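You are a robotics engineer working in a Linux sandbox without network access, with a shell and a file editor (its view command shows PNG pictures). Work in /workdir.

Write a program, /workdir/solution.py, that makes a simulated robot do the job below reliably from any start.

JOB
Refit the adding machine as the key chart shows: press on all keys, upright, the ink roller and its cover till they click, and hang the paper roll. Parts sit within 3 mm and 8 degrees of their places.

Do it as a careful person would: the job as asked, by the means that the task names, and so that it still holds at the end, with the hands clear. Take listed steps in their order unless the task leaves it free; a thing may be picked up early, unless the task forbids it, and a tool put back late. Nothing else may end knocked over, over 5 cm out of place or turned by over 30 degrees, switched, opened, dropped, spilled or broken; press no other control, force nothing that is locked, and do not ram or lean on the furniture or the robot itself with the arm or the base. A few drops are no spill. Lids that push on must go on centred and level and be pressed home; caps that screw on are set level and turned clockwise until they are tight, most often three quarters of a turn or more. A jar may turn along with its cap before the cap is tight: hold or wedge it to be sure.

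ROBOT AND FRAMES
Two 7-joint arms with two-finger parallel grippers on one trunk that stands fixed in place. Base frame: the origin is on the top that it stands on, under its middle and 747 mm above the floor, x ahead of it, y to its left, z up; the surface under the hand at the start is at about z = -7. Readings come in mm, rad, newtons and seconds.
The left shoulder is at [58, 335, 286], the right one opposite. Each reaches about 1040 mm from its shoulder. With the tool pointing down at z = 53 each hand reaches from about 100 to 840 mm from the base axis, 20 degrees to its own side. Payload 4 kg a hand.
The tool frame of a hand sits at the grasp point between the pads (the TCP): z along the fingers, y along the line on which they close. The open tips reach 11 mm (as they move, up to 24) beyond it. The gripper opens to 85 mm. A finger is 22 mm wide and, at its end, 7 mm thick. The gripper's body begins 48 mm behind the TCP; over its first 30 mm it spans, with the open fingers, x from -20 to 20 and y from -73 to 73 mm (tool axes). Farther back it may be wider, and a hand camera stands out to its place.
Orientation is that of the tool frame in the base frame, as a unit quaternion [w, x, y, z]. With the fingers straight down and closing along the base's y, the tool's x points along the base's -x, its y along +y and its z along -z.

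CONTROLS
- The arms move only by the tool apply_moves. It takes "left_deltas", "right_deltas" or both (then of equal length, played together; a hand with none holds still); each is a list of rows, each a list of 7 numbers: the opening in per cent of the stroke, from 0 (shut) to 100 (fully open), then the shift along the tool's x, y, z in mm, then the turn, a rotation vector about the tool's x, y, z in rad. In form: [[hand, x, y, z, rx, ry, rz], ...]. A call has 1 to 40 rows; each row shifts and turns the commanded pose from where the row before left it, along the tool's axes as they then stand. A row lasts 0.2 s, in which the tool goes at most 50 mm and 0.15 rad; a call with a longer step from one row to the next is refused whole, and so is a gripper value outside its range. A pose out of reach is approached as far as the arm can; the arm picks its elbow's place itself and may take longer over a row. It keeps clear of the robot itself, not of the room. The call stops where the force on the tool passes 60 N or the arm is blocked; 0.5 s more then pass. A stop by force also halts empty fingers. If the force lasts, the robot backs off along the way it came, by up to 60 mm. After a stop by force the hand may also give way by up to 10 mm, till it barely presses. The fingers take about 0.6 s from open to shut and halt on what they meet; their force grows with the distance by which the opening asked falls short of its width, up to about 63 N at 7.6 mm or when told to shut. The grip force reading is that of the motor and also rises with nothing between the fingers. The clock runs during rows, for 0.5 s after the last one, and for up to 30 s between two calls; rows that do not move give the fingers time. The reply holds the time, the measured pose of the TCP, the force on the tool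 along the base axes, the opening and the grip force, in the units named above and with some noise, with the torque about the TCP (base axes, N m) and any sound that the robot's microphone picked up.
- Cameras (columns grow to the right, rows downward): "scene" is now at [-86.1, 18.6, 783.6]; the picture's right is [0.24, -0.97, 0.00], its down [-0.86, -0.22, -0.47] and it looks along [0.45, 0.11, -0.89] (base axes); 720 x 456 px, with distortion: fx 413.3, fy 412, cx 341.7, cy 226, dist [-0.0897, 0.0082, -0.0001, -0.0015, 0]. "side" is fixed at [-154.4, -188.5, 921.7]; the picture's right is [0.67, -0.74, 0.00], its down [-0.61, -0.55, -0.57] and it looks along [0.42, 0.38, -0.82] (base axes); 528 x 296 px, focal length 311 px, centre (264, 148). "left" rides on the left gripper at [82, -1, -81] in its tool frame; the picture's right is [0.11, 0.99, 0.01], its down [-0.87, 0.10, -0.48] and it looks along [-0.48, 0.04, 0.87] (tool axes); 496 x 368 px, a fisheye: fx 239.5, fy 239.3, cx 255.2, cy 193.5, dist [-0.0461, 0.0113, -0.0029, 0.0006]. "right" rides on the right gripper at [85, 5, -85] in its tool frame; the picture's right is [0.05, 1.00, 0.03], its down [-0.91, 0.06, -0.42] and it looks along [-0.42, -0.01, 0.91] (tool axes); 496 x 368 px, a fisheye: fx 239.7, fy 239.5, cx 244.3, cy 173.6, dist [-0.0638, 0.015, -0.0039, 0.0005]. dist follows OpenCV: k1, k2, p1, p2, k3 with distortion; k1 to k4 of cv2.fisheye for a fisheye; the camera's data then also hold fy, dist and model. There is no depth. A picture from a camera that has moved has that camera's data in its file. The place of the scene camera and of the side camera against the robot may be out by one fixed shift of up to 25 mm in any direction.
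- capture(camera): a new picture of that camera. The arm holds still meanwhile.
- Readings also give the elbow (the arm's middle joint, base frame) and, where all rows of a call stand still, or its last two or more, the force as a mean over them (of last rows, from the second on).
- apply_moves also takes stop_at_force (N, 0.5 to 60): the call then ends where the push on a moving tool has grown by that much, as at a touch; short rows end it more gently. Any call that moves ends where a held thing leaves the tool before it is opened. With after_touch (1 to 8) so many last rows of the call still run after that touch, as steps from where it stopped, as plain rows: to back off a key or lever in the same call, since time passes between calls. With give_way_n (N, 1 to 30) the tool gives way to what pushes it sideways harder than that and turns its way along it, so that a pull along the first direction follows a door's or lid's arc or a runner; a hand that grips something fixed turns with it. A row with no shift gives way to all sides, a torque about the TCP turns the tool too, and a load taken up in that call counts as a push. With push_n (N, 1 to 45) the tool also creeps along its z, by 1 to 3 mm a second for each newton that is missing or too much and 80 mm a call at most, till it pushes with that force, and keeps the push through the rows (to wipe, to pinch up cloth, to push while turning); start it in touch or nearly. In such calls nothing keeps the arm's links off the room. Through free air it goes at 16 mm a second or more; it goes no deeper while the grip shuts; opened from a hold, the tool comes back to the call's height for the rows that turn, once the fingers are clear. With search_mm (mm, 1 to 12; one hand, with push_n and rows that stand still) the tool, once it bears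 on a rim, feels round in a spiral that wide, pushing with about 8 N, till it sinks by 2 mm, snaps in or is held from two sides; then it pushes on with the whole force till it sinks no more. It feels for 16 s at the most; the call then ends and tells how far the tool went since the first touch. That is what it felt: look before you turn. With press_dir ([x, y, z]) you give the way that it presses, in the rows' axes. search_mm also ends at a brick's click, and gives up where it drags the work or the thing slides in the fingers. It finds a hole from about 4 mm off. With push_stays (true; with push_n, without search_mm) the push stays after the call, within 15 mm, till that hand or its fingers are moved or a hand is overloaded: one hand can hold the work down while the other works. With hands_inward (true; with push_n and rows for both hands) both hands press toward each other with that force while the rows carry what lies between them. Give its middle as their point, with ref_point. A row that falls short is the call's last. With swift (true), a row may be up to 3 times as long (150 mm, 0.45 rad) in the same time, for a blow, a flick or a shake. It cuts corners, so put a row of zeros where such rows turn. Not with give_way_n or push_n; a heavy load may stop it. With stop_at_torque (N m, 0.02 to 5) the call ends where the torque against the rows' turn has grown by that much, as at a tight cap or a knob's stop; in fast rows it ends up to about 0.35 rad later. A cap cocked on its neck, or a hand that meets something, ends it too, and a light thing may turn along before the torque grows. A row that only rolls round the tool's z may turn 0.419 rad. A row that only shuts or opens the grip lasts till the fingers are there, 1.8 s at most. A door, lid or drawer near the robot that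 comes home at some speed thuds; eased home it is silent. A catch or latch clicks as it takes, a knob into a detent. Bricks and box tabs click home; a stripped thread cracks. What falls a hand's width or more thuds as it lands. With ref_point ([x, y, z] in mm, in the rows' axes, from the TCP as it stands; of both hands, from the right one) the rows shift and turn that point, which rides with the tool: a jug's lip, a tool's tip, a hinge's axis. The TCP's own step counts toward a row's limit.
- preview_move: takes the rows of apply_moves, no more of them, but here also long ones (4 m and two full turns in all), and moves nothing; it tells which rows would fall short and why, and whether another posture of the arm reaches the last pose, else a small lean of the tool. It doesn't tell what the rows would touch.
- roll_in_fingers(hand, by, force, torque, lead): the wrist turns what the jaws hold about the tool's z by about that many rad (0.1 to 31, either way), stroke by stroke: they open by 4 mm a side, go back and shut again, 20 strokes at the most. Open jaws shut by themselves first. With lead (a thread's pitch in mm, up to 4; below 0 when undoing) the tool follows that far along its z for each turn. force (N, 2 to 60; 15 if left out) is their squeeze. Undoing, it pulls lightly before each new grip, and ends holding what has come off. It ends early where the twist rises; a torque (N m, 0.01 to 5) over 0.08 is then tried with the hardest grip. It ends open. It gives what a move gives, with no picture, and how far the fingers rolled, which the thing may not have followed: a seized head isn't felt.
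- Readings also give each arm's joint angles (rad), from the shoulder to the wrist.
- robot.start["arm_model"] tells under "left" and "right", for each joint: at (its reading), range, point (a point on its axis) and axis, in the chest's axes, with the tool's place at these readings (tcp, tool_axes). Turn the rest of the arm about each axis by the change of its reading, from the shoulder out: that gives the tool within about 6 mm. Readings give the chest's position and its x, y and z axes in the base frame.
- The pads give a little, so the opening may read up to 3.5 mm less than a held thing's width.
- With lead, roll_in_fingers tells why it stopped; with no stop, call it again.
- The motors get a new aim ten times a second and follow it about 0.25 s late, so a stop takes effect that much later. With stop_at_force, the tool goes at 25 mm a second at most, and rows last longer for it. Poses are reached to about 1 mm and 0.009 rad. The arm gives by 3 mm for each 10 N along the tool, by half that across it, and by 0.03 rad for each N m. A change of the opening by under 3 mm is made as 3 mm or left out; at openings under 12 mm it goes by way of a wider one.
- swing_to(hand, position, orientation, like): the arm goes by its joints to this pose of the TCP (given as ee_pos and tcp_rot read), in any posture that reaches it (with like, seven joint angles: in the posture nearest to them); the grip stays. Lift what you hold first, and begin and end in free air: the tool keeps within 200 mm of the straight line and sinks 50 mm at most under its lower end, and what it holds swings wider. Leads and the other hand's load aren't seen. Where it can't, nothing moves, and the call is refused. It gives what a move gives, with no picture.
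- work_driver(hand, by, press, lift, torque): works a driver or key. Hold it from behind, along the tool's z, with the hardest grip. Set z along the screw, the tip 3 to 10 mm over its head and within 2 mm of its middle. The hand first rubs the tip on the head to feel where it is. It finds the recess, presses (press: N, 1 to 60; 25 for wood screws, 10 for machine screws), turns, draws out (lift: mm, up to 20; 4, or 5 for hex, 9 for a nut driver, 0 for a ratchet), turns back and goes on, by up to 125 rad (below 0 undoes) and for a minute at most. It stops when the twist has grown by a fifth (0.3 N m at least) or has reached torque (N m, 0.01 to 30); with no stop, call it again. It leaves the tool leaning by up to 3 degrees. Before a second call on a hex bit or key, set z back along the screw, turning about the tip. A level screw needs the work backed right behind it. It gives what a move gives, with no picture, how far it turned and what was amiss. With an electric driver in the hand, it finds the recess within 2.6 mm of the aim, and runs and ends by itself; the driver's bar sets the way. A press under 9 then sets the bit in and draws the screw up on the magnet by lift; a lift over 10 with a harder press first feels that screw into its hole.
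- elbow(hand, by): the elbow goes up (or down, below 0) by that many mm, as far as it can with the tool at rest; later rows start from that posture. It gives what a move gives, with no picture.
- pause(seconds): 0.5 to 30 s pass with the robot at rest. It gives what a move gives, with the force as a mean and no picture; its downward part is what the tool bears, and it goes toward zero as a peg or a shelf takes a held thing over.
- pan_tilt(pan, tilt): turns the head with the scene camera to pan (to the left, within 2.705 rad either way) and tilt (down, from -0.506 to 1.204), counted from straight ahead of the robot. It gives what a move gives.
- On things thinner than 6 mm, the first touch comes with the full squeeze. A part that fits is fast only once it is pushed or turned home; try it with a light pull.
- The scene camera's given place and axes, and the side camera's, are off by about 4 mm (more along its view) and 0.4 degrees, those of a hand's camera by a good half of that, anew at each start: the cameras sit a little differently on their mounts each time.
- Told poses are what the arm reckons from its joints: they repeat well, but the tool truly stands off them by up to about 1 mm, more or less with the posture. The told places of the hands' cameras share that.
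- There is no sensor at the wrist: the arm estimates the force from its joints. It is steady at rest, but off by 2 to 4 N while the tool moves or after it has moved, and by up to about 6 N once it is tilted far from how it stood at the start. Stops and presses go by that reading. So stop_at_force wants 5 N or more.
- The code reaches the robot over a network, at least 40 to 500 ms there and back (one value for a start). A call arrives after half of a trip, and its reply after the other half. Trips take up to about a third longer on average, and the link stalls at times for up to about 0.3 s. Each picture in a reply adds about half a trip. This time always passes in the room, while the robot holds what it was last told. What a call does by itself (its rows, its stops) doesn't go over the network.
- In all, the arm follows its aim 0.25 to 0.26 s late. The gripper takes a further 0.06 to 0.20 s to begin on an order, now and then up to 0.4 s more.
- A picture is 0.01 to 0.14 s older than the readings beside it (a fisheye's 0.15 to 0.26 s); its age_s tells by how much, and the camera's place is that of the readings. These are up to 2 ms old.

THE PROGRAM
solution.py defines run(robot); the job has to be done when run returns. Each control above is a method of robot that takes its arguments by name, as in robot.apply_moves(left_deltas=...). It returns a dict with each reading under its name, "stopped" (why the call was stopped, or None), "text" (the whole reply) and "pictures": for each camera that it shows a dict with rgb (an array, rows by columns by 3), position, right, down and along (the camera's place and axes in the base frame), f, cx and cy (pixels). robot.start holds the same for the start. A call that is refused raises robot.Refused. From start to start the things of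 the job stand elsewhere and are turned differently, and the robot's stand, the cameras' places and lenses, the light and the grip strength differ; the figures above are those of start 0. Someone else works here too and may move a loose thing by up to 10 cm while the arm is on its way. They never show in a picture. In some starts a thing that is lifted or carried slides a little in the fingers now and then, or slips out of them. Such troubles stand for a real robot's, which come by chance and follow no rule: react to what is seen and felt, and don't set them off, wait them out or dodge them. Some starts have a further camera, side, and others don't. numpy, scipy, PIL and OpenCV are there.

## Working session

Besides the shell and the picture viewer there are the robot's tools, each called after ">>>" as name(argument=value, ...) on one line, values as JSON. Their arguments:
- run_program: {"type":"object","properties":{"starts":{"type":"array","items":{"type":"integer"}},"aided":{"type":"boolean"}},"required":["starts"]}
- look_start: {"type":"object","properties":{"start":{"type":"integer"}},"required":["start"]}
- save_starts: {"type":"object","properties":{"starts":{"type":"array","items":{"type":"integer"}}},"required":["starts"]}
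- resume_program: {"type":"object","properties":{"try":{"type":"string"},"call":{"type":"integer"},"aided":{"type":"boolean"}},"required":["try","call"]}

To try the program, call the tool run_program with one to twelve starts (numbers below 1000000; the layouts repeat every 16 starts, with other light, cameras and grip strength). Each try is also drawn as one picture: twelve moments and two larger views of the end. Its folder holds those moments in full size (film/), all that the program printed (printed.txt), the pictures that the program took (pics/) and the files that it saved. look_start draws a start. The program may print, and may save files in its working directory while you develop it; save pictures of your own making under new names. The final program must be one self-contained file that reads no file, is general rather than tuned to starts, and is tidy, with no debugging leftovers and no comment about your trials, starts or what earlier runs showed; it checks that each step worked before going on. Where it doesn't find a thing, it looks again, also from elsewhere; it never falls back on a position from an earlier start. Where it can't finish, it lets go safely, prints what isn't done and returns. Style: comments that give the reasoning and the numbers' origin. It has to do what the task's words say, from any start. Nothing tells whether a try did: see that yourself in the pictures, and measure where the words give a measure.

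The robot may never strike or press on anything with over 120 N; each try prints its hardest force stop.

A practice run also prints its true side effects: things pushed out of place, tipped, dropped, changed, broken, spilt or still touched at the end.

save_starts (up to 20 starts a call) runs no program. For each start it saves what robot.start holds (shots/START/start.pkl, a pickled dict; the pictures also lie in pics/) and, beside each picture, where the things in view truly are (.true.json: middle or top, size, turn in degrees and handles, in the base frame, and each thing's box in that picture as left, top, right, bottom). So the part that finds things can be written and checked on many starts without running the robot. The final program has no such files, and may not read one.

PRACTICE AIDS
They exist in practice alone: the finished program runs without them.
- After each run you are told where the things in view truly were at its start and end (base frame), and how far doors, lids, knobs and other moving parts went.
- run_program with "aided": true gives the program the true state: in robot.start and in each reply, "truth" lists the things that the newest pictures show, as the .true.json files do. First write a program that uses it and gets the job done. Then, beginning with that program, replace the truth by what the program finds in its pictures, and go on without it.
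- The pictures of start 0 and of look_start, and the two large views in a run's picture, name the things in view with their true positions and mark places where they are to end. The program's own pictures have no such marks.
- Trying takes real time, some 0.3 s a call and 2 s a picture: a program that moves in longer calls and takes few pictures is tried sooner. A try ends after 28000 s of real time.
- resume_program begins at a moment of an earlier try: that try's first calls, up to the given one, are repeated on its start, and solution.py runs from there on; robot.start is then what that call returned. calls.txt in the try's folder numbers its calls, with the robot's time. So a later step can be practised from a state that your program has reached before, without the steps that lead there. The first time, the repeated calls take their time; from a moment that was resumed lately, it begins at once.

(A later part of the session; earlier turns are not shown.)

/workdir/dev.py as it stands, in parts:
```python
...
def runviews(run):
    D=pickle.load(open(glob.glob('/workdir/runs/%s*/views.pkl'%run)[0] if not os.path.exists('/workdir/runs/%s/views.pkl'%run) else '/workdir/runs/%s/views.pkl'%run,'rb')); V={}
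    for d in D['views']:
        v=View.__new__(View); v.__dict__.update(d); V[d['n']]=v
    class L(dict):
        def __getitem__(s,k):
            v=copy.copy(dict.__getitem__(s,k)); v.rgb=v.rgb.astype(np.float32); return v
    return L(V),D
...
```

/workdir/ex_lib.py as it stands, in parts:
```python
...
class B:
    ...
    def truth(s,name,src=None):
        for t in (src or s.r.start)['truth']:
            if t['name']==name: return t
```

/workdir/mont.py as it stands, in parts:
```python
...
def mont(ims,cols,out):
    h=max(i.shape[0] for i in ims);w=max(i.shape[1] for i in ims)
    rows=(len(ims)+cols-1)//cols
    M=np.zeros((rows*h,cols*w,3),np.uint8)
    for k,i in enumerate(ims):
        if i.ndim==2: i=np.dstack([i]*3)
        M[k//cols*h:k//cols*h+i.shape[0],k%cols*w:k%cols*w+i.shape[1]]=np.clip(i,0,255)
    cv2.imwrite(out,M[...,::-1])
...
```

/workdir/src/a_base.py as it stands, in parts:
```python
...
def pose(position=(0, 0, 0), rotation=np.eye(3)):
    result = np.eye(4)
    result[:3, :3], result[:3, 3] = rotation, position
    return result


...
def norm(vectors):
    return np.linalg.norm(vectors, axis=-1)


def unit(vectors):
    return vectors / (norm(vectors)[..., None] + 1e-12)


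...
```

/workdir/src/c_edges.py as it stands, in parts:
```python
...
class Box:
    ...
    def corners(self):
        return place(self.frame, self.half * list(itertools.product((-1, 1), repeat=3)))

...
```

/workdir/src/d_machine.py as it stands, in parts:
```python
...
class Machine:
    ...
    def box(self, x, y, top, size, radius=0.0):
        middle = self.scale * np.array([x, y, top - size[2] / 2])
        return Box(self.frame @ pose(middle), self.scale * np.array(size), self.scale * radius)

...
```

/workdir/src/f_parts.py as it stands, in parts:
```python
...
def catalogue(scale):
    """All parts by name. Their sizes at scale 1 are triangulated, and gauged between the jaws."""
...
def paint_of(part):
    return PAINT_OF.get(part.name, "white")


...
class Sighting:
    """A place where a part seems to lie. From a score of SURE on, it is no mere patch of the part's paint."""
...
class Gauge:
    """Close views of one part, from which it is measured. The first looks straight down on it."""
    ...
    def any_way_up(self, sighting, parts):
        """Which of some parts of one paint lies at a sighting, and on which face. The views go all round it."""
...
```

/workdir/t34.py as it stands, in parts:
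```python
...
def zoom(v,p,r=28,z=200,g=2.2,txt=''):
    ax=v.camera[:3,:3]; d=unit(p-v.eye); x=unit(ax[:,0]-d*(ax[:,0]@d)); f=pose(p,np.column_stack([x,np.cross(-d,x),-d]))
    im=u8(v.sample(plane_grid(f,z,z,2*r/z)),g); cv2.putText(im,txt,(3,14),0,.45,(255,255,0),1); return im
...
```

```bash
cd /workdir && cat src/i_hands.py
```

```text
# ----------------------------------------------------------------------------
# Ways to hold the parts
# ----------------------------------------------------------------------------
Handling = collections.namedtuple("Handling", "depth squeeze entry")
# depth: how far the fingertips go below the part's top. squeeze: how much narrower than the part the jaws
# are told to be. entry: how far above its seat the part first meets its stem, peg or fork.
# The gaps between keys are narrower than a finger. So a key is held only by its top 4.5 mm, which lets it
# onto its stem by 2.5 mm before the fingertips land on its neighbours.
KEY_HANDLING = Handling(4.5, 6.0, 7.4)
HANDLING = {"ink roller": Handling(9.0, 5.5, 8.0), "cover": Handling(14.0, 4.5, 24.0),
            "paper roll": Handling(32.0, 3.0, 15.0)}
WIDEST = 55.0       # wider than this, the open hand finds no room between other things
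LEANS = (0, -0.25, 0.25, -0.45, 0.45, -0.6, 0.6, -0.72, 0.72)       # about the closing line; above 0 the camera rises
# A part is turned over by gripping it at one of these leans and setting it down at the other, 90 degrees on.
# The camera needs more room above the desk than the back of the hand does.
TURNING_LEANS = (55 * DEG, -35 * DEG)

Hold = collections.namedtuple("Hold", "part tool width lean")       # with the tool's pose in the part's frame
Grasp = collections.namedtuple("Grasp", "cost hold tool opening")


def handling(part):
    return HANDLING.get(part.name, KEY_HANDLING)


def turns_left(part, frame):
    """How often a part that lies at a pose has to be turned by a quarter to stand upright."""
    up = np.abs(frame[2, :3]).argmax()
    if up == 2:
        return 0 if frame[2, 2] > 0 else 2
    return 1 if part.size[1 - up] < WIDEST else 2


def holds(part, frame=np.eye(4), leans=LEANS):
    """The ways to take a part that lies at a pose."""
    lying, size = uppermost(frame, part.size)
    for quarter in range(0, 4, 2 if isinstance(part, Roll) else 1):
        length, width = size[quarter % 2], size[1 - quarter % 2]
        top = inverse(frame) @ lying @ pose(Z * size[2] / 2, turn(Z * quarter * math.pi / 2) @ FINGERS_DOWN)
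        tips = {}
        for lean in leans:
            # A leaning pad holds with its low corner, so that goes 2 mm deeper, and toward the part's middle.
            sink = handling(part).depth + 2 * bool(lean) - FINGER_WIDTH / 2 * abs(math.sin(lean))
            tips[lean] = pose([6 * math.sin(lean), 0, sink], turn(Y * lean))
        for lean in TURNING_LEANS if turns_left(part, frame) else ():
            # A bite of 6 mm into a key's edge keeps the pads' corners 3 mm above the desk at both leans.
            bite = 6 + 0.7 * (size.min() - 15)
            tips[lean] = pose(-X * math.copysign(length / 2, lean), turn(Y * lean)) @ pose(Z * bite)
        if width < WIDEST:
            yield from (Hold(part, top @ tip @ pose(-Z * tip_reach(width)), width, lean) for lean, tip in tips.items())


def rest_for(hold):
    """The turn with which a held part is best set on the desk: as nearly upright as the hand can lean."""
    def cost(way):
        tool = way @ hold.tool[:3, :3]
        lean = math.atan2(tool[2, 0], -tool[2, 2])
        return abs(tool[2, 1]) > 0.5 or not -0.75 < lean < 1.0, turns_left(hold.part, way), abs(lean)
    return min(CUBE_TURNS, key=cost)


def is_direct(hold):
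    """Whether a part is held straight from its top, as it has to be to go onto the machine."""
    return hold.tool[2, 2] < -0.99


def clear_of(hold):
    """How far the hand has to draw back for the fingers to be off the part."""
    return max(handling(hold.part).depth, 0.6 * hold.part.size.min() * bool(hold.lean)) + 6


# ----------------------------------------------------------------------------
# Getting about and looking
# ----------------------------------------------------------------------------
CRUISE = 140.0      # the TCP's height over the desk at which a held key clears the forks by 15 mm
ROLLS = np.arange(-2.8, 2.81, 0.4)


class Scout:
    """Moves the hands about, one at a time, and keeps track of where things are."""

    def __init__(self, robot):
        self.robot = robot
        self.left, self.right = self.arms = [Arm(robot, side) for side in ("left", "right")]
        self.arm = None         # the one at work; the other is parked
        self.load = None        # its hold on what it carries
        self.desk = self.machine = None
        self.layout, self.parts, self.sightings = {}, {}, []

    def unwind(self, arm):
        """The first and third joints creep against each other as the arm works; a swing sets them back."""
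        if abs(arm.joints[2]) > 0.6:
            bearing, *_, roll = arm.polar(arm.tool, arm.joints)
            aloft = arm.from_polar([bearing, 330, 380, 0, 0, np.clip(roll, -2.6, 2.6)])
            if self.desk:
                aloft = arm.from_polar([np.clip(bearing, -0.3, 0.3), 330, 300, 0, 0, np.clip(roll, -2.6, 2.6)])
                self.travel(aloft)
            arm.unfold(aloft)

    def park(self, arm):
        side = np.sign(arm.shoulder[1])
        self.unwind(arm)
        arm.follow(arm.route(arm.from_polar([0.5 * side, 270, 330, 0, 0, -0.8 * side]), 330))

    def use(self, arm):
        if self.arm not in (arm, None):
            self.park(self.arm)
        self.arm = arm
        self.unwind(arm)

    def travel(self, goal, height=CRUISE):
        """Takes the hand to a pose by way of a height over the desk, or higher if something is in the way."""
        arm, desk = self.arm, self.desk
        if arm.posture(goal) is None:
            raise Setback(f"a pose is out of the {arm.side} arm's reach")
        gap = max(arm.gap, arm.opening)
        least = min(6, desk.room(arm.tool, gap) - 1, desk.room(goal, gap) - 1)
        routes = []
        for rise in (0, 60, 140, 220):
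            route = arm.route(goal, desk.level + height + rise)
            routes.append((min(desk.room(tool, gap) for tool in route), route))
            if routes[-1][0] >= least:
                break
        arm.follow(max(routes, key=lambda option: option[0])[1])
        arm.reach(goal, 4.0)

    def is_cramped(self, tool):
        """Whether the hand comes so near the arm's own foot that the robot may refuse the pose."""
        return min(norm((point - self.arm.shoulder)[:2]) for point in place(tool, [[0, 0, 0], [85, 0, -85]])) < 200

    def allowed(self, poses):
        return not self.is_cramped(poses[-1]) or self.arm.can_follow(
            self.arm.route(poses[0], self.desk.level + CRUISE) + poses[1:])

    def carried(self, view):
        """The boxes that cover what the hand holds in a view."""
        if not self.load:
            return []
        part, frame = self.load.part, view.tool @ inverse(self.load.tool)
        return [Box(frame, np.ptp(part.corners(np.eye(4)), axis=0) + 5)]

    def look_at(self, spot, distance, ahead=0.0, roll=None, apart=()):
        """A view of a spot from a distance above it. With ahead, the spot lies that far toward the fingers.

        The view is from another direction than those of the views named under apart.
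        """
        arm, desk = self.arm, self.desk
        if not self.load:
            arm.opening = STROKE
        roll = arm.sense * arm.joints[6] if roll is None else roll
        outward, options = turn(Z * heading(spot - arm.shoulder)), []
        for angle, lean, extra in itertools.product([roll, *ROLLS], np.arange(-0.3, 0.75, 0.15), (0, 25, 50, 90)):
            axes = outward @ turn(Y * lean) @ turn(Z * angle) @ FINGERS_DOWN
            tool = pose(spot - axes @ (arm.mount[:3, 3] * [1, 0, 1] + [-ahead, 0, distance + extra]), axes)
            sight = unit(place(tool, arm.mount[:3, 3]) - spot)
            if sight[2] > 0.5 and all(norm(sight - unit(view.eye - spot)) > 0.28 for view in apart):
                options.append((0.3 * abs(angle - roll) + 4 * abs(lean) + extra / 50, tool))
        for _, tool in sorted(options, key=lambda option: option[0]):
            # The fingertips stay above everything that lies about, wherever that may have been moved.
            high = place(tool, hand_points(round(arm.opening))[0])[:, 2].min() > max(desk.level + 62, spot[2] + 30)
            if high and arm.posture(tool) is not None and desk.room(tool, arm.opening) > 8 and self.allowed([tool]):
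                self.travel(tool, 0 if norm((arm.tool[:3, 3] - spot)[:2]) < 120 else CRUISE)
                return arm.look()
        raise Setback(f"the {arm.side} hand finds no place to look from")

    # --- The machine ---

    def overview(self):
        """Finds the machine and reads the chart with the head's camera."""
        for pan, tilt in ((0.15, 1.05), (0.35, 0.95), (-0.1, 0.95), (0.15, 0.8)):
            self.robot.pan_tilt(pan=pan, tilt=tilt)
            self.robot.pause(seconds=0.5)
            view = View(self.robot.capture(camera="scene")["pictures"]["scene"])
            score, machine = spot(Machine(), view, X * 330, 300, np.arange(0, 360, 5) * DEG, (0.95, 1.03), 4.0)
            chart = Chart.find(view)
            self.layout, legible = chart.read(view)
            log("overview", score, legible, machine.frame[:3, 3])  #DEV
            if score > 0.33 and legible > 0.75:
                self.machine, self.desk = machine, Desk(machine, chart, self.arms)
                return
        raise Setback("the machine and its chart were not found")

    def calibrate(self):
        """Measures the machine and the working hand's camera."""
        arm, machine = self.arm, self.machine
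        side, before = np.sign(arm.shoulder[1]), machine.frame[:3, 3]
        finger_views = []
        for roll in (0.3 * side, -0.6 * side):      # there the fingers show against wood
            self.travel(arm.from_polar([-0.15 * side, 330, 170, 0, 0, roll]))
            finger_views.append(arm.look())
        # Two heights at one roll give the scale; the other rolls tell how the camera is turned.
        views = []
        for distance, roll in ((330, -2.4), (160, -2.4), (200, -0.8), (200, 0.8)):
            views.append(self.look_at(place(machine.frame, [0, -20, STEM_TOP]), distance, 55, roll * side))
            if len(views) == 1:
                machine.frame = machine.seek(views[0], 130, 30 * DEG, [machine.scale]).frame
        measured = copy.copy(machine)
        arm.mount = calibrate(measured, views, finger_views)
        machine.frame, machine.scale = measured.frame, measured.scale
        arm.tints = machine.tints(views)
        log("calibrated", arm.side, machine.frame[:3, 3], heading(machine.frame[:3, 0]) / DEG, machine.scale * 267, arm.mount[:3, 3] - arm.told_mount[:3, 3], *arm.tints, calibrate.debug)  #DEV
        # The head's camera is off by one shift of up to 25 mm, for the chart as for the machine.
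        if not self.parts and norm(machine.frame[:3, 3] - before) < 35:
            self.desk.chart.frame = shifted(self.desk.chart.frame, machine.frame[:3, 3] - before)
        self.parts = self.parts or catalogue(machine.scale)
        for view in (*finger_views, *views[1:]):
            view.tints = arm.tints
            self.desk.note(view)

    def follow_machine(self, view):
        """Corrects the machine's pose by a view. Tells whether it was seen where it was expected."""
        before = self.machine.frame
        support = self.machine.track(view, self.carried(view))
        log("  track", support, self.machine.frame[:3, 3] - before[:3, 3], gap_between(before, self.machine.frame)[1] / DEG)  #DEV
        if support < 0.33:
            self.machine.frame = before
        return support >= 0.33

    def find_machine(self):
        """Finds the machine again after it has been moved: from high up, then from near."""
        machine, before = self.machine, self.machine.frame
        for roll in (None, -1.6, 1.6):
            for distance, span, play in ((330, 130, 30 * DEG), (230, 12, 2.5 * DEG)):
                view = self.look_at(place(machine.frame, [0, 0, STEM_TOP]), distance, 15, roll)
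                machine.frame = machine.seek(view, span, play, [machine.scale], self.carried(view)).frame
            if self.follow_machine(view):
                log("machine moved", machine.frame[:3, 3] - before[:3, 3], gap_between(before, machine.frame)[1] / DEG)  #DEV
                return
            machine.frame = before
        raise Setback("the machine was not found again")

    # --- The parts ---

    def loose_parts(self):
        return [part for part in self.parts.values() if part not in self.machine.fitted]

    def scan(self, view, middle, radius):
        """Enters a view in the map, and returns the loose parts that it shows round a point."""
        desk, machine, parts = self.desk, self.machine, self.loose_parts()
        desk.note(view)
        middle = np.array([*middle[:2], desk.level])
        blockers = [*desk.solids(), *machine.part_boxes()]
        found = (spot_parts(view, parts, middle + Z * BOARD / 2, radius, blockers)
                 + spot_strays(view, parts, middle + Z * desk.HEIGHT, radius, blockers))
        found = [seen for seen, astray in zip(found, desk.on_fixtures([seen.spot for seen in found]))
                 if not astray or seen.score > 0.85]
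        # What has fallen on the machine shows among its own pale parts, or hides a fitted key's legend.
        top = machine.box(0, 17, 46, (170, 244, 0.1))
        if top.distance(middle) < radius + 46:
            pale = [part.box(machine.frame @ seat).grown(1.5) for part, seat in machine.fitted.items()
                    if not part.glyph or likeness(part, machine.frame @ seat, view) > 0.6]
            pale += [machine.shape("display").grown(1)]
            found += [seen for seen in spot_strays(view, parts, middle + Z * 46 * machine.scale, radius, pale)
                      if top.distance(seen.spot) < 1]
        return distinct(found)

    def search(self, spot, roll=None):
        """Looks round a spot. Returns the sightings that are new."""
        view = self.look_at(np.array([*spot[:2], self.desk.level]), 260, 65, roll)
        found = self.scan(view, spot, 190)
        new = [seen for seen in found if all(norm(seen.spot - old.spot) > 12 for old in self.sightings)]
        self.sightings = distinct(self.sightings + found)
        return new

    def survey(self, turned=0.0):
        """Looks over the working arm's half of the desk, in two rings round its foot."""
        arm = self.arm
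        side = np.sign(arm.shoulder[1])
        for bearing, radius in ((-1.0, 300), (-0.45, 370), (0.05, 380), (0.4, 390), (0.7, 220), (1.2, 110), (-0.4, 140)):
            try:
                self.search(arm.shoulder + radius * turn(Z * side * bearing)[:, 0], -side * (2.4 - turned))
            except Setback as setback:
                say(f"One look was left out: {setback}.")
            self.desk.find_walls()
        log("survey", [(s.part.name, round(float(s.score), 2), *s.spot.round().astype(int).tolist()) for s in self.sightings])  #DEV

    def inspect(self, sighting):
        """Measures what lies at a sighting from close by. Returns the result and the eye of the top view."""
        desk, machine, paint = self.desk, self.machine, paint_of(sighting.part)
        distance = max(desk.level + 160 - sighting.spot[2], 135)
        top = self.look_at(sighting.spot, distance, 8 + 0.3 * sighting.part.size.max())
        near = [seen for seen in self.scan(top, sighting.spot, 25) if paint_of(seen.part) == paint]
        if not near:
            raise Missing(f"the {sighting.part.name} is not where it was seen")
        seen = max(near, key=lambda other: other.score - norm(other.spot - sighting.spot) / 50)
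        alike = [part for part in self.loose_parts()
                 if paint_of(part) == paint and bool(part.glyph) == bool(seen.part.glyph)]
        on_machine = machine.shape("deck").distance(seen.spot - 25 * Z) < 8 and seen.spot[2] > desk.level + 35
        groups = [[box for box in boxes if box.distance(seen.spot) < 45]
                  for boxes in (machine.stems(), machine.part_boxes(), [machine.shape("display")])]
        gauge = Gauge([top], desk.solids(), [group for group in groups if group and on_machine])
        found = None
        if seen.part.glyph and seen.score > 0.6:
            gauge.views.append(self.look_at(seen.spot, distance, 85, apart=[top]))
            if paint_share(gauge.views[1], seen.part, seen.spot) < 0.1:
                raise Missing(f"the {seen.part.name} has been moved")
            found = gauge.upright_key(seen, [key for key in alike if kind(key) == kind(seen.part)])
        if not found or found.score < Sighting.SURE:
            rolls = np.array([2.4, 0.8, -0.8, -2.4]) * np.copysign(1, self.arm.sense * self.arm.joints[6])
            gauge.views = [top]
            for roll in rolls:
                try:
                    gauge.views.append(self.look_at(seen.spot, distance, 125, roll, gauge.views))
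                except Setback:
                    if len(gauge.views) < 3:
                        raise
            found = gauge.any_way_up(seen, alike)
            log("  ways", getattr(Gauge, "debug", None))  #DEV
        mark(top, "seen", found.part, found.frame, len(gauge.views))  #DEV
        log("seen", found.part.name, seen.score, found.score, found.spot - Z * desk.level, heading(found.frame[:3, 0]) / DEG, "tilt", math.acos(np.clip(found.frame[2, 2], -1, 1)) / DEG)  #DEV
        if found.score < Sighting.SURE:
            raise Missing(f"the {seen.part.name} did not show in all views")
        return found, top.eye
```

```bash
cd /workdir && cat src/j_job.py
```

```text
# ----------------------------------------------------------------------------
# The job
# ----------------------------------------------------------------------------
# Where the middles of the seated parts lie in the machine's frame at scale 1; the heights are found by touch.
KEY_HEIGHT = 40.4
SEATS = {"ink roller": (0, 96, 61.4), "cover": (0, 96, 60.9), "paper roll": (0, 160.2, 70.8)}


class Job(Scout):
    """Fetches the parts one by one and fits them."""

    def __init__(self, robot):
        super().__init__(robot)
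        self.failures, self.tried_grasps, self.slides = [], [], collections.Counter()
        # A refused call, or a fit that a poor picture leaves without a solution, is a setback like any other.
        self.mishaps = (Setback, robot.Refused, ValueError, cv2.error)

    # --- Planning ---

    def seats(self, part):
        """The poses in the machine's frame at which a part sits right. Some look the same turned round."""
        if part.glyph:
            column, row = self.layout[part.name]
            middle, ways = [(column - 2) * PITCH, -row * PITCH, KEY_HEIGHT], {"0": 2, "point": 4}.get(part.name, 1)
        else:
            middle, ways = SEATS[part.name], 2
        spins = np.arange(-0.6, 0.61, 0.15) if isinstance(part, Roll) else [0]
        return [pose(self.machine.scale * np.array(middle), turn(Z * 2 * math.pi * way / ways) @ turn(X * spin))
                for way in range(ways) for spin in spins]

    def best_seat(self, arm, hold):
        """The cost and the seat at which an arm best puts a part that it holds in this way, or None."""
        options = []
        for seat in self.seats(hold.part) if is_direct(hold) else []:
            tool = self.machine.frame @ seat @ hold.tool
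            # The machine may yet shift a little, so the pose has to be in reach with some to spare.
            outward = 3 * unit((tool[:3, 3] - arm.shoulder) * [1, 1, 0])
            if all(arm.posture(shifted(tool, shift)) is not None for shift in (outward, -outward, 70 * Z)):
                room = self.desk.room(shifted(tool, 2 * Z), hold.width + 5)
                if room > -4:
                    options.append((0.3 * max(0, 4 - room) + norm(tool[:2, 2]), seat))
        return min(options, key=lambda option: option[0], default=None)

    def can_fit(self, arm, part):
        return any(self.best_seat(arm, hold) for hold in holds(part, leans=[0]))

    def arm_for(self, sighting):
        """Each arm keeps out of the other's side, where that one is parked."""
        def cost(arm):
            radius = norm((sighting.spot - arm.shoulder)[:2])
            strays = abs(sighting.spot[1] - arm.shoulder[1]) > 560 or radius > 600
            return strays, not self.can_fit(arm, sighting.part), radius < 250, radius
        return min(self.arms, key=cost)

    def plan(self, seen, eye):
        """The ways to pick a part up, the best first. The costs weigh room against lean, detours and turning."""
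        arm, part, machine = self.arm, seen.part, self.machine
        relief = self.desk.relief(part.box(seen.frame).grown(2.5), eye)
        boxes = [box for box in (*machine.stems(), *machine.part_boxes()) if box.distance(seen.spot) < 60]
        grasps = []
        for hold, play in itertools.product(holds(part, seen.frame), (9, 5)):
            tool = seen.frame @ hold.tool
            joints = arm.posture(tool)
            if joints is None or arm.posture(tool @ pose(-50 * Z)) is None:
                continue
            room = min(self.desk.room(tool @ pose(-back * Z), hold.width + play, relief, boxes) for back in (0, 20))
            seat = self.best_seat(arm, hold)
            cost = (max(0, 4 - room) ** 2 / 3 + (9 - play) / 4 + hold.width / 30 + 4 * min(abs(hold.lean), 0.72)
                    + 2 * abs(tool[2, 1]) + 0.2 * abs(joints[6] - arm.joints[6])
                    + (seat[0] if seat else 5 + 8 * (0 < turns_left(part, seen.frame) <= turns_left(part, rest_for(hold)))))
            cost += 4 * sum(np.all(np.array(gap_between(tool, tried)) < [15, 0.3]) for tried in self.tried_grasps)
            grasps.append(Grasp(cost, hold, tool, hold.width + play))
        return sorted(grasps, key=lambda grasp: grasp.cost)

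    def failed_at(self, spot):
        return sum(norm((spot - other)[:2]) < 15 for other in self.failures)

    # --- Picking up ---

    def is_holding(self):
        """The pads give by up to 3.5 mm; empty jaws go on to the opening asked."""
        return self.load is not None and self.arm.gap > max(self.arm.opening + 0.8, self.load.width - 4)

    def pick(self, seen, eye):
        arm, part = self.arm, seen.part
        # A cramped part waits till its neighbours are gone; each failure makes it put up with less room.
        grasps = [grasp for grasp in self.plan(seen, eye) if grasp.cost < 12 + 12 * self.failed_at(seen.spot)]
        grasp = next((grasp for grasp in grasps[:20] if self.allowed([grasp.tool @ pose(-50 * Z), grasp.tool])), None)
        if grasp is None:
            raise Setback(f"there is no room yet to grip the {part.name}")
        hold = grasp.hold
        log("grasp", grasp.cost, hold.width, grasp.opening, "lean", hold.lean, arm.polar(grasp.tool, arm.posture(grasp.tool)))  #DEV
        self.tried_grasps.append(grasp.tool)
        arm.opening = grasp.opening
        self.travel(grasp.tool @ pose(-(clear_of(hold) + 40) * Z), arm.tool[2, 3] - self.desk.level + 13)
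        if arm.feel(grasp.tool @ pose(-clear_of(hold) * Z), step=5):
            raise Setback(f"the hand met something above the {part.name}")
        arm.rest()
        self.check_place(seen, arm.look())
        if arm.feel(grasp.tool):
            # Just short of its depth, a fingertip has only met the board beside the part.
            arm.rest()
            log("  short", (inverse(grasp.tool) @ arm.tool)[:3, 3])  #DEV
            if gap_between(arm.tool, grasp.tool)[0] > 2.5:
                raise Setback(f"the hand met something beside the {part.name}")
        else:
            arm.rest()
            arm.reach(grasp.tool, 0.5)
        # The pads centre the part between them and square it up; along them it stays where it is.
        error = (inverse(grasp.tool) @ arm.tool)[:3, 3]
        self.load = hold._replace(tool=hold.tool @ pose(error * [1, 0, 1]))
        arm.grip(hold.width - handling(part).squeeze)
        log("  gap", arm.gap, hold.width, arm.reply[arm.side + "_gripper_force"], error)  #DEV
        if not self.is_holding() or arm.gap > hold.width + 2.2:
            self.release()
            raise Missing(f"the fingers did not close on the {part.name}")
        lift = unit(Z + uppermost(seen.frame, part.size)[0][:3, 2])
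        if seen.spot[2] > self.desk.level + 35 and arm.feel(shifted(arm.tool, 12 * lift), 15):
            self.release()
            raise Setback(f"the {part.name} is stuck")
        if not arm.move([shifted(arm.tool, 30 * lift)], step=10, still=0):
            raise Setback(arm.reply["stopped"])
        self.desk.cells[self.desk.around(seen.spot, part.size[:2].min() / 2)] = self.desk.BARE

    def check_place(self, seen, view):
        """Checks that a part still lies between the fingers: no place near by may match the picture clearly better."""
        shifts = plane_grid(np.eye(4), 17, 17, 1.0).reshape(-1, 3)
        scores = contour_match(view, seen.part, seen.frame, [shifted(seen.frame, shift) for shift in shifts])
        there = scores[norm(shifts) < 2.3 + 0.5 * self.failed_at(seen.spot)].max()
        log("  there", there, scores.max() - there, shifts[scores.argmax()], bool(mark(view, "pre", seen.part, seen.frame)))  #DEV
        if there < max(0.3, scores.max() - 0.15):
            raise Missing(f"the {seen.part.name} has been moved")

    def check_hold(self, view):
        """Checks that the part has not slid along the pads or swung between them."""
        part, frame = self.load.part, view.tool @ inverse(self.load.tool)
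        if not self.is_holding():
            raise Setback(f"the {part.name} slipped out")
        pads = view.tool @ pose(Z * (tip_reach(self.load.width) - 3))
        slides = np.array(list(itertools.product(np.arange(-8, 9) * 0.75, np.arange(-2, 9) * 0.75, np.arange(-3, 4) / 10)))
        frames = [pads @ pose([x, 0, z], turn(Y * swing)) @ inverse(pads) @ frame for x, z, swing in slides]
        scores = contour_match(view, part, frame, frames)
        gain = scores.max() - scores[np.all(np.abs(slides) < [0.8, 1.6, 0.01], 1)].max()
        log("  hold", gain, slides[scores.argmax()], bool(mark(view, "held", part, frame)))  #DEV
        # If it seems to slide time after time, the picture misleads, and the touch at the seat has to tell.
        if gain > 0.15 and self.slides[part] < 2:
            self.slides[part] += 1
            raise Setback(f"the {part.name} slid in the fingers")

    # --- Putting down ---

    def release(self):
        """Opens the fingers a little and draws them back off the part."""
        hold, self.load = self.load, None
        self.arm.grip(max(hold.width, self.arm.gap) + 5)
        self.arm.move([self.arm.tool @ pose(-(clear_of(hold) + 4) * Z)], step=10)

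    def landing(self, shunned):
        """A pose on a clear spot for the held part, from which an arm that can fit it takes it straight from above."""
        arm, desk, hold = self.arm, self.desk, self.load
        taker = next((other for other in (arm, *self.arms) if self.can_fit(other, hold.part)), arm)
        way = rest_for(hold)
        size = np.abs(way @ hold.part.size)
        spots, clear = desk.clearings()
        clear = np.minimum(clear, self.machine.shape("deck").distance(spots) - 10)
        usable = clear > size[:2].max() / 2 + 4
        for user in (arm, taker):
            radii = norm((spots - user.shoulder)[:, :2])
            usable &= (radii > 275) & (radii < 560) & (np.abs(spots[:, 1] - user.shoulder[1]) < 540)
        for spot in (*shunned, *self.failures, *(seen.spot for seen in self.sightings)):
            usable &= norm((spots - spot)[:, :2]) > 30
        costs = (norm(spots - arm.tool[:3, 3]) + norm(spots - self.machine.frame[:3, 3])
                 - 25 * np.minimum(clear, size[:2].max() / 2 + 30))
        relief = desk.relief()
        facing = heading(arm.tool[:3, 1]) - heading(way @ hold.tool[:3, 1])
        for spot, angle in itertools.product(spots[usable][np.argsort(costs[usable])], sorted(ROLLS, key=abs)):
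            frame = pose(spot + Z * size[2] / 2, turn(Z * (facing + angle)) @ way)
            tool = frame @ hold.tool
            if (all(arm.posture(other) is not None for other in (tool, shifted(tool, 60 * Z), tool @ pose(-30 * Z)))
                    and not self.is_cramped(tool) and desk.room(tool, hold.width + 5, relief) > 3):
                return frame
        raise Setback(f"there is no free spot for the {hold.part.name}")

    def set_down(self):
        """Sets the held part flat on the desk, to be gripped anew."""
        arm, desk, hold = self.arm, self.desk, self.load
        shunned, radius = [], hold.part.size.max() / 2
        for _ in range(4):
            frame = self.landing(shunned)
            tool, spot = frame @ hold.tool, frame[:3, 3]
            shunned.append(spot)
            self.travel(shifted(tool, 60 * Z), CRUISE + radius)
            view = arm.look()
            desk.seen_from[desk.around(spot, radius + 20)] = np.inf
            desk.note(view, [box.grown(5) for box in self.carried(view)])
            if np.mean(desk.cells[desk.around(spot, radius + 8)] == desk.TAKEN) > 0.06 * len(shunned):
                continue
            arm.reach(shifted(tool, 30 * Z))
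            touched = arm.feel(shifted(tool, -10 * Z), 7)
            arm.rest()
            log("set down", hold.part.name, touched, arm.tool[:3, 3] - tool[:3, 3], spot, turns_left(hold.part, frame))  #DEV
            if not self.is_holding():
                raise Setback(f"the {hold.part.name} slipped out")
            if touched and arm.tool[2, 3] < tool[2, 3] + BOARD + 6:
                self.sightings.append(Sighting(1.1, hold.part, arm.tool @ inverse(hold.tool)))
                desk.cells[desk.around(spot, radius)] = desk.TAKEN
                self.release()
                return
        raise Setback(f"the {hold.part.name} did not come down on the desk")

    def bring(self):
        """Carries the held part to just above its seat, by sight. Returns the seat."""
        arm, machine, hold = self.arm, self.machine, self.load
        low = min(hold.part.size[2], 28) + 5
        for _ in range(3):
            _, seat = self.best_seat(arm, hold) or (None, None)
            if seat is None:
                raise Setback(f"the seat of the {hold.part.name} is out of the {arm.side} arm's reach")
            for height in (max(low + 30, CRUISE - (seat @ hold.tool)[2, 3]), low):
                self.travel(machine.frame @ shifted(seat, Z * height) @ hold.tool, CRUISE if height > low else 0)
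                view = arm.look()
                self.check_hold(view)
                if not self.follow_machine(view):
                    break
            else:
                return seat
            self.find_machine()
        raise Setback("the machine does not show clearly past the hand")

    def fit(self):
        """Sets the held part on its seat and presses it home."""
        arm, machine, hold = self.arm, self.machine, self.load
        part, seat = hold.part, self.bring()
        home, entry, clicks = machine.frame @ seat @ hold.tool, handling(part).entry, arm.clicks
        arm.reach(shifted(home, Z * (entry + 3)), 0.4)
        touched = arm.feel(shifted(home, -10 * Z), 6 if isinstance(part, Roll) else 10, step=2)
        arm.rest()
        proud = arm.tool[2, 3] - home[2, 3]
        log("  landed", part.name, touched, arm.tool[:3, 3] - home[:3, 3], arm.force, arm.clicks - clicks, arm.gap)  #DEV
        # A part that stands 6 mm proud rests on top of its stem, peg or plinth, or beside the forks' notches.
        if not touched or not self.is_holding() or (proud > 6 and arm.clicks == clicks):
            raise Setback(f"the {part.name} did not go onto its seat")
        self.release()
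        if not isinstance(part, Roll):
            self.press(part, seat, proud, clicks)
        machine.fitted[part] = seat

    def press(self, part, seat, proud, clicks):
        """Presses a part with the shut fingertips, harder each time, till it clicks."""
        arm = self.arm
        arm.grip(0)
        axes = turn(swing_between(arm.tool[:3, 2], -Z)) @ arm.tool[:3, :3]
        home = pose((self.machine.frame @ seat @ part.top)[:3, 3] + Z * tip_reach(0), axes)
        arm.reach(shifted(home, Z * (proud + 4)), 1.0)
        for force in (15, 28, 40, 50):      # the fits take up to 42 N, and the arm gives by 3 mm for each 10 N
            touched = arm.feel(shifted(home, -Z * (8 + force / 2.5)), force, step=2)
            log("  press", force, touched, arm.tool[:3, 3] - home[:3, 3], arm.clicks - clicks)  #DEV
            if arm.clicks > clicks or not touched or arm.tool[2, 3] > home[2, 3] + 6:
                break
        height = arm.tool[2, 3] - home[2, 3]
        arm.move([shifted(home, 25 * Z)], step=15, still=0)
        # Without the sound, a part that lies as low as its seat under the full force is home all the same.
        if not touched or not -4 < height < (3 if arm.clicks > clicks else 0):
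            raise Lost(f"the {part.name} did not click home")

    # --- The whole ---

    def fetch(self, sighting):
        """Takes the part at a sighting to its seat or, if it cannot be held for that, to a better spot."""
        self.sightings.remove(sighting)
        try:
            self.use(self.arm_for(sighting))
            seen, eye = self.inspect(sighting)
            sighting = seen
            if seen.part in self.due():
                self.pick(seen, eye)
                (self.fit if self.best_seat(self.arm, self.load) else self.set_down)()
            else:
                self.sightings.append(seen)
        except self.mishaps as mishap:
            say(f"Setback: {mishap}.")
            log("SETBACK", mishap, self.arm.tool[:3, 3], self.arm.gap, "" if isinstance(mishap, Setback) else traceback.format_exc())  #DEV
            self.failures.append(sighting.spot)
            if self.load or isinstance(mishap, Lost):
                self.recover(sighting.part)
            elif not isinstance(mishap, Missing):
                self.sightings.append(sighting)
                self.rise()
            elif sighting.score > Sighting.SURE:
                self.recover(sighting.part, sighting.spot)

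    def rise(self):
        arm = self.arm
        if arm.tool[2, 3] < self.desk.level + CRUISE - 10:
            back = shifted(arm.tool, 10 * Z) if self.load else arm.tool @ pose(-25 * Z)
            arm.move([back, shifted(back, Z * max(0, self.desk.level + CRUISE - back[2, 3]))], step=20)

    def recover(self, part, spot=None):
        """Sets a part down if it is still held. Otherwise looks for it round a spot, or under the hand."""
        for roll in (None, -1.6, 1.6):
            try:
                self.rise()
                if self.is_holding():
                    self.set_down()
                    return
                self.load, spot = None, self.arm.tool[:3, 3] if spot is None else spot
                new = [seen for seen in self.search(spot, roll) if paint_of(seen.part) == paint_of(part)]
                log("  new", [(s.part.name, round(float(s.score), 2), *s.spot.round().astype(int).tolist()) for s in new])  #DEV
                if new:
                    new[0].score += 1       # it is fetched next, as it may lie in the other parts' way
                    return
            except self.mishaps as mishap:
                say(f"Setback: {mishap}.")
                log("SETBACK2", mishap, self.arm.gap, "" if isinstance(mishap, Setback) else traceback.format_exc())  #DEV
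        if self.is_holding():
            raise Setback(f"the {part.name} could not be set down")
        self.load = None

    def due(self):
        """The parts of the first step that is not done: the keys, then roller, cover and roll."""
        loose = self.loose_parts()
        return [part for part in loose if part.glyph] or loose[:1]

    def next_sighting(self):
        """Sure sightings come first, then those that failed least, and the hands change over as seldom as may be."""
        kinds = {(paint_of(part), bool(part.glyph)) for part in self.due()}
        options = [seen for seen in self.sightings if (paint_of(seen.part), bool(seen.part.glyph)) in kinds
                   and self.failed_at(seen.spot) < (5 if seen.score > Sighting.SURE else 2)]
        return min(options, default=None, key=lambda seen: (
            seen.score < Sighting.SURE, self.failed_at(seen.spot) // 2, self.arm_for(seen) is not self.arm,
            self.failed_at(seen.spot), -seen.score))

    def review(self):
        """Looks at the fitted parts from above. What does not show on its seat counts as loose again."""
        machine = self.machine
        for part_of, middle in ((True, [0, -37, STEM_TOP]), (False, [0, 125, 70])):
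            doubted = [part for part in machine.fitted if bool(part.glyph) == part_of]
            for roll in (None, -1.6, 1.6):
                if doubted:
                    view = self.look_at(place(machine.frame, machine.scale * np.array(middle)), 190, 35, roll)
                    if not self.follow_machine(view):
                        self.find_machine()
                        continue
                    doubted = [part for part in doubted if not self.shows_seated(part, view)]
            for part in doubted:
                say(f"The {part.name} does not show on its seat.")
                log("SETBACK not seated", part.name)  #DEV
                self.recover(part, (machine.frame @ machine.fitted.pop(part))[:3, 3])

    def shows_seated(self, part, view):
        frame = self.machine.frame @ self.machine.fitted[part]
        log("  review", part.name, likeness(part, frame, view), bool(mark(view, "review")))  #DEV
        if part.name == "ink roller" and self.parts["cover"] in self.machine.fitted:
            return True
        return likeness(part, frame, view) > 0.6

    def prepare(self):
        for arm in self.arms:
            self.park(arm)
        self.overview()
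        for arm in (self.right, self.left):
            self.use(arm)
            for tries_left in range(3, -1, -1):
                try:
                    self.calibrate()
                    break
                except self.mishaps as mishap:
                    say(f"Setback: {mishap}.")
                    log("SETBACK", mishap)  #DEV
                    if not tries_left:
                        raise
            self.survey()

    def work(self):
        surveys = 0
        for _ in range(6 * len(self.parts)):
            if not self.due():
                return
            sighting, keys_due = self.next_sighting(), bool(self.due()[0].glyph)
            if sighting:
                self.fetch(sighting)
                if not self.due() or (keys_due and not self.due()[0].glyph):
                    self.review()
            elif surveys < 3:
                surveys += 1
                self.failures.clear()
                for arm in sorted(self.arms, key=lambda arm: arm is not self.arm):
                    self.use(arm)
                    self.find_machine()
                    self.search(self.machine.frame[:3, 3])
                    self.survey(1.6 * surveys)
            else:
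                return

    def leave(self):
        """Lets go of anything still held, low over whatever is under it, and takes the hand away."""
        if self.is_holding():
            self.arm.feel(shifted(self.arm.tool, Z * (self.desk.level - self.arm.tool[2, 3])), step=5)
            self.release()
        if self.arm:
            self.park(self.arm)

    def run(self):
        for steps in ((self.prepare, self.work), (self.leave,)):
            try:
                for step in steps:
                    step()
            except self.mishaps as mishap:
                print(f"Stopped: {mishap}.")
                log(traceback.format_exc())  #DEV
        left = [part.name for part in self.loose_parts()] if self.parts else ["everything"]
        print(f"Not fitted: {', '.join(left)}." if left else "All parts are fitted.")


def run(robot):
    robot = dev_start(robot)  #DEV
    Job(robot).run()
    dev_end(_S["job"])  #DEV
```

```bash
cd /workdir && cat t31.py t33.py t34.py mont.py | head -80; cat > t40.py <<'EOF'
from dev import *
for run,ns in (('009_start111',range(168,187)),('009_start101',[170,171,194,195,196,197,232,233]),('009_start102',range(196,203))):
    V,D=runviews(run)
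    for n in ns:
        if n in V:
            v=V[n]; print(run,n,v.side,getattr(v,'tag',None),getattr(v,'pname',None),v.eye,None if getattr(v,'pframe',None) is None else v.pframe[:3,3])
EOF
python t40.py
```

```text
from dev import *
NAMES=dict(zip('0123456789','zero one two three four five six seven eight nine'.split()))
def tname(n): return n if n=='paper roll' else NAMES.get(n,n)+' keycap'
if __name__=='__main__':
  first=True; E={'ref':[],'held':[],'seen':[],'pre':[]}
  for r in sorted(glob.glob('runs/009_*')):
    V,D=runviews(r[5:])
    for n in V:
        v=dict.__getitem__(V,n); tag=getattr(v,'tag',None)
        if tag not in E: continue
        t=v.truth.get(tname(v.pname))
        
        if not t: continue
        part=catalogue(v.mscale)[v.pname] if 0 else None
        h={'paper roll':0}.get(v.pname,7.5*v.mscale)
        d=(np.array(t['centre'])-place(v.pframe,[0,0,-h]))@v.tool[:3,:3]
        E[tag].append(d)
        if norm(d)>2.2: print(r[-3:],n,tag,v.pname,d,t['tilt'])
  for k in E: print(k,len(E[k]),np.median(E[k],0),np.median(np.abs(E[k]),0))
from dev import *
ims=[]
for a in sys.argv[1:]:
    r,ns=a.split(':'); V,D=runviews(r)
    for n in ns.split(','):
        im=cv2.resize(u8(V[int(n)].rgb,1.15),(372,276),interpolation=cv2.INTER_AREA); cv2.putText(im,r[-3:]+' '+n,(5,20),0,.6,(255,255,0),2); ims.append(im)
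mont(ims,4 if len(ims)>3 else len(ims),'v/m.png')
from dev import *
def zoom(v,p,r=28,z=200,g=2.2,txt=''):
    ax=v.camera[:3,:3]; d=unit(p-v.eye); x=unit(ax[:,0]-d*(ax[:,0]@d)); f=pose(p,np.column_stack([x,np.cross(-d,x),-d]))
    im=u8(v.sample(plane_grid(f,z,z,2*r/z)),g); cv2.putText(im,txt,(3,14),0,.45,(255,255,0),1); return im
if __name__=='__main__':
  ims=[]
  for r in sorted(glob.glob('runs/009_*')):
    V,D=runviews(r[5:]); done=False
    for n in V:
        v=dict.__getitem__(V,n)
        if getattr(v,'tag',None)=='seen' and v.pname=='ink roller':
            p=place(v.pframe,[0,0,-8]); ims+=[zoom(V[k],p,txt='%s %d'%(r[-3:],k),z=160) for k in ((n-1,n,n+1) if r[-3:] in('101','102') else (n,n+1)) if k in V]
        if getattr(v,'tag',None)=='placed' and v.pname=='ink roller' and r[-3:] in ('101','106'):
            p=place(v.pframe,[0,0,-8]); ims+=[zoom(V[k],p,txt='%s %d'%(r[-3:],k),z=160) for k in range(n,n+3) if visible(V[k],p[None])[0]]
  mont(ims,8,'v/m.png')
import sys,cv2,pickle,numpy as np
def mont(ims,cols,out):
    h=max(i.shape[0] for i in ims);w=max(i.shape[1] for i in ims)
    rows=(len(ims)+cols-1)//cols
    M=np.zeros((rows*h,cols*w,3),np.uint8)
    for k,i in enumerate(ims):
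        if i.ndim==2: i=np.dstack([i]*3)
        M[k//cols*h:k//cols*h+i.shape[0],k%cols*w:k%cols*w+i.shape[1]]=np.clip(i,0,255)
    cv2.imwrite(out,M[...,::-1])
if __name__=='__main__':
    d=sys.argv[1]; sc=float(sys.argv[2]); cols=int(sys.argv[3])
    ims=[]
    for n in sys.argv[4:]:
        r=pickle.load(open(f'{d}/cap_{int(n):03d}.pkl','rb'))
        im=list(r['pictures'].values())[0]['rgb']
        ims.append(cv2.resize(im,None,fx=sc,fy=sc,interpolation=cv2.INTER_CUBIC))
    mont(ims,cols,'v/m.png')
009_start111 168 right seen 7 [355.98 -62.18 155.01] [ 281.65 -100.88    9.94]
009_start111 169 right pre 7 [367.36 -80.66 126.91] [ 281.65 -100.88    9.94]
009_start111 170 right ref 7 [367.25 -79.71 115.8 ] [ 281.54 -100.85    9.94]
009_start111 171 right None None [367.9  -26.05 255.71] None
009_start111 172 right drop None [335.77 -62.94 195.51] None
009_start111 173 right drop None [327.78  -6.98 195.11] None
009_start111 174 right drop None [270.19 -16.15 194.61] None
009_start111 175 right None None [225.88 -34.44 155.9 ] None
009_start111 176 right seen 4 [179.78  18.56 155.8 ] [236.08 -43.13   8.51]
009_start111 177 right None None [209.2   17.96 254.6 ] None
009_start111 178 right None None [227.32 -28.61 155.81] None
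009_start111 179 right seen 4 [210.92  38.58 156.02] [235.89 -43.06   9.31]
009_start111 180 right None None [230.65  24.07 255.82] None
009_start111 181 right None None [233.32 -27.7  155.39] None
009_start111 182 right seen 4 [242.73  42.   155.19] [235.71 -43.02   9.31]
009_start111 183 right None None [251.38  21.76 255.4 ] None
009_start111 184 right None None [238.76 -27.   155.  ] None
009_start111 185 right seen 4 [267.86  37.1  154.41] [235.48 -42.98   8.88]
009_start111 186 right None None [268.04  15.93 255.1 ] None
009_start101 170 right pre 6 [276.91  53.29 128.24] [219.76  -2.43  11.63]
009_start101 171 right ref 6 [276.31  53.97 117.62] [219.88  -2.55  11.63]
009_start101 194 right None None [ 245.81 -278.28  158.53] None
009_start101 195 right seen 3 [ 312.71 -314.58  158.83] [ 248.81 -262.82   20.79]
009_start101 196 right pre 3 [ 355.46 -277.24  112.89] [ 248.81 -262.82   20.79]
009_start101 197 right ref 3 [ 352.46 -276.94  102.29] [ 248.84 -262.55   20.69]
009_start101 232 right None None [ 272.4  -105.43  158.63] None
009_start101 233 right seen ink roller [219.7  -59.23 158.33] [ 285.96 -115.61   14.2 ]
009_start102 196 right None None [ 217.51 -108.4   154.37] None
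009_start102 197 right seen ink roller [164.01 -62.99 154.37] [ 239.42 -115.07   12.8 ]
009_start102 198 right None None [198.95 -61.47 254.82] None
009_start102 199 right None None [222.16 -99.18 155.28] None
009_start102 200 right seen ink roller [192.16 -35.78 154.88] [ 232.13 -112.17   16.55]
009_start102 201 right pre ink roller [253.33 -41.77 125.13] [ 232.13 -112.17   16.55]
009_start102 202 right ref ink roller [253.05 -41.37 110.34] [ 232.17 -111.99   17.35]
```

```bash
cd /workdir && cat > t41.py <<'EOF'
from dev import *
from t34 import zoom
def draw(v,part,frame,r=28,z=180,txt=''):
    p=frame[:3,3]; im=zoom(v,p,r,z,1.6,txt)
    ax=v.camera[:3,:3]; d=unit(p-v.eye); x=unit(ax[:,0]-d*(ax[:,0]@d)); y=np.cross(-d,x)
    def px(q):
        q=v.eye+(q-v.eye)*(norm(p-v.eye)/((q-v.eye)@d))[:,None]-p
        return np.round(np.column_stack([q@x,-(q@y)])*z/2/r+(z-1)/2).astype(int)
    c=px(part.box(frame).corners())
    for i in range(8):
        for b in (1,2,4):
            if not i&b: cv2.line(im,tuple(c[i].tolist()),tuple(c[i|b].tolist()),(0,255,0) if (i&1) else (255,0,0) if b!=1 else (0,160,255),1)
    return im
if __name__=='__main__':
  ims=[]
  for run,ns,name,spot in (('009_start111',[175,176,185,173],'7',[236,-43,2]),('009_start101',[232,233,194,170],'ink roller',[286,-115,6]),('009_start102',[199,200,201],'ink roller',[232,-112,8])):
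    V,D=runviews(run); vs=[V[n] for n in ns]; parts=catalogue(vs[0].mscale); part=parts[name]
    alike=[p for p in parts.values() if paint_of(p)==paint_of(part) and bool(p.glyph)==bool(part.glyph)]
    t=time.time(); f=Gauge(vs).any_way_up(Sighting(.5,part,pose(spot)),alike)
    print(run,f.part.name,f.score,f.spot,f.frame[2,:3],'level',vs[0].mframe[2,3],time.time()-t,Gauge.debug, {k:(t['centre'],t['tilt']) for k,t in vs[0].truth.items() if 'seven' in k})
    ims+=[draw(v,f.part,f.frame) for v in vs]+[np.zeros((180,180,3))]*(4-len(vs))
  mont(ims,4,'v/m.png')
EOF
python t41.py
```

```text
009_start111 4 1.9772727272727273 [235.64 -42.8    1.71] [-0.  0.  1.] level -4.987313614165661 3.487018346786499 [(0.44, 1), (0.42, 1), (0.4, 1), (0.33, -1), (-0.06, 0), (-0.09, 0)] {'seven keycap': ([235.0, -44.0, 1.0], 180)}
009_start101 ink roller 1.3255813953488371 [ 285.76 -115.44    6.42] [-0.  1. -0.] level -1.3427888614283918 2.509855031967163 [(0.21, 0), (0.15, 1), (0.05, 0), (-0.92, -1)] {'seven keycap': ([271.0, 173.0, 38.0], 0)}
009_start102 ink roller 2.0 [ 233.75 -113.11    5.46] [-0.02 -0.41  0.91] level -4.8407113488349385 1.9780395030975342 [(0.14, 1), (0.06, 0), (-0.28, 0), (-0.38, -1)] {'seven keycap': ([296.0, 141.0, 32.0], 0)}
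```

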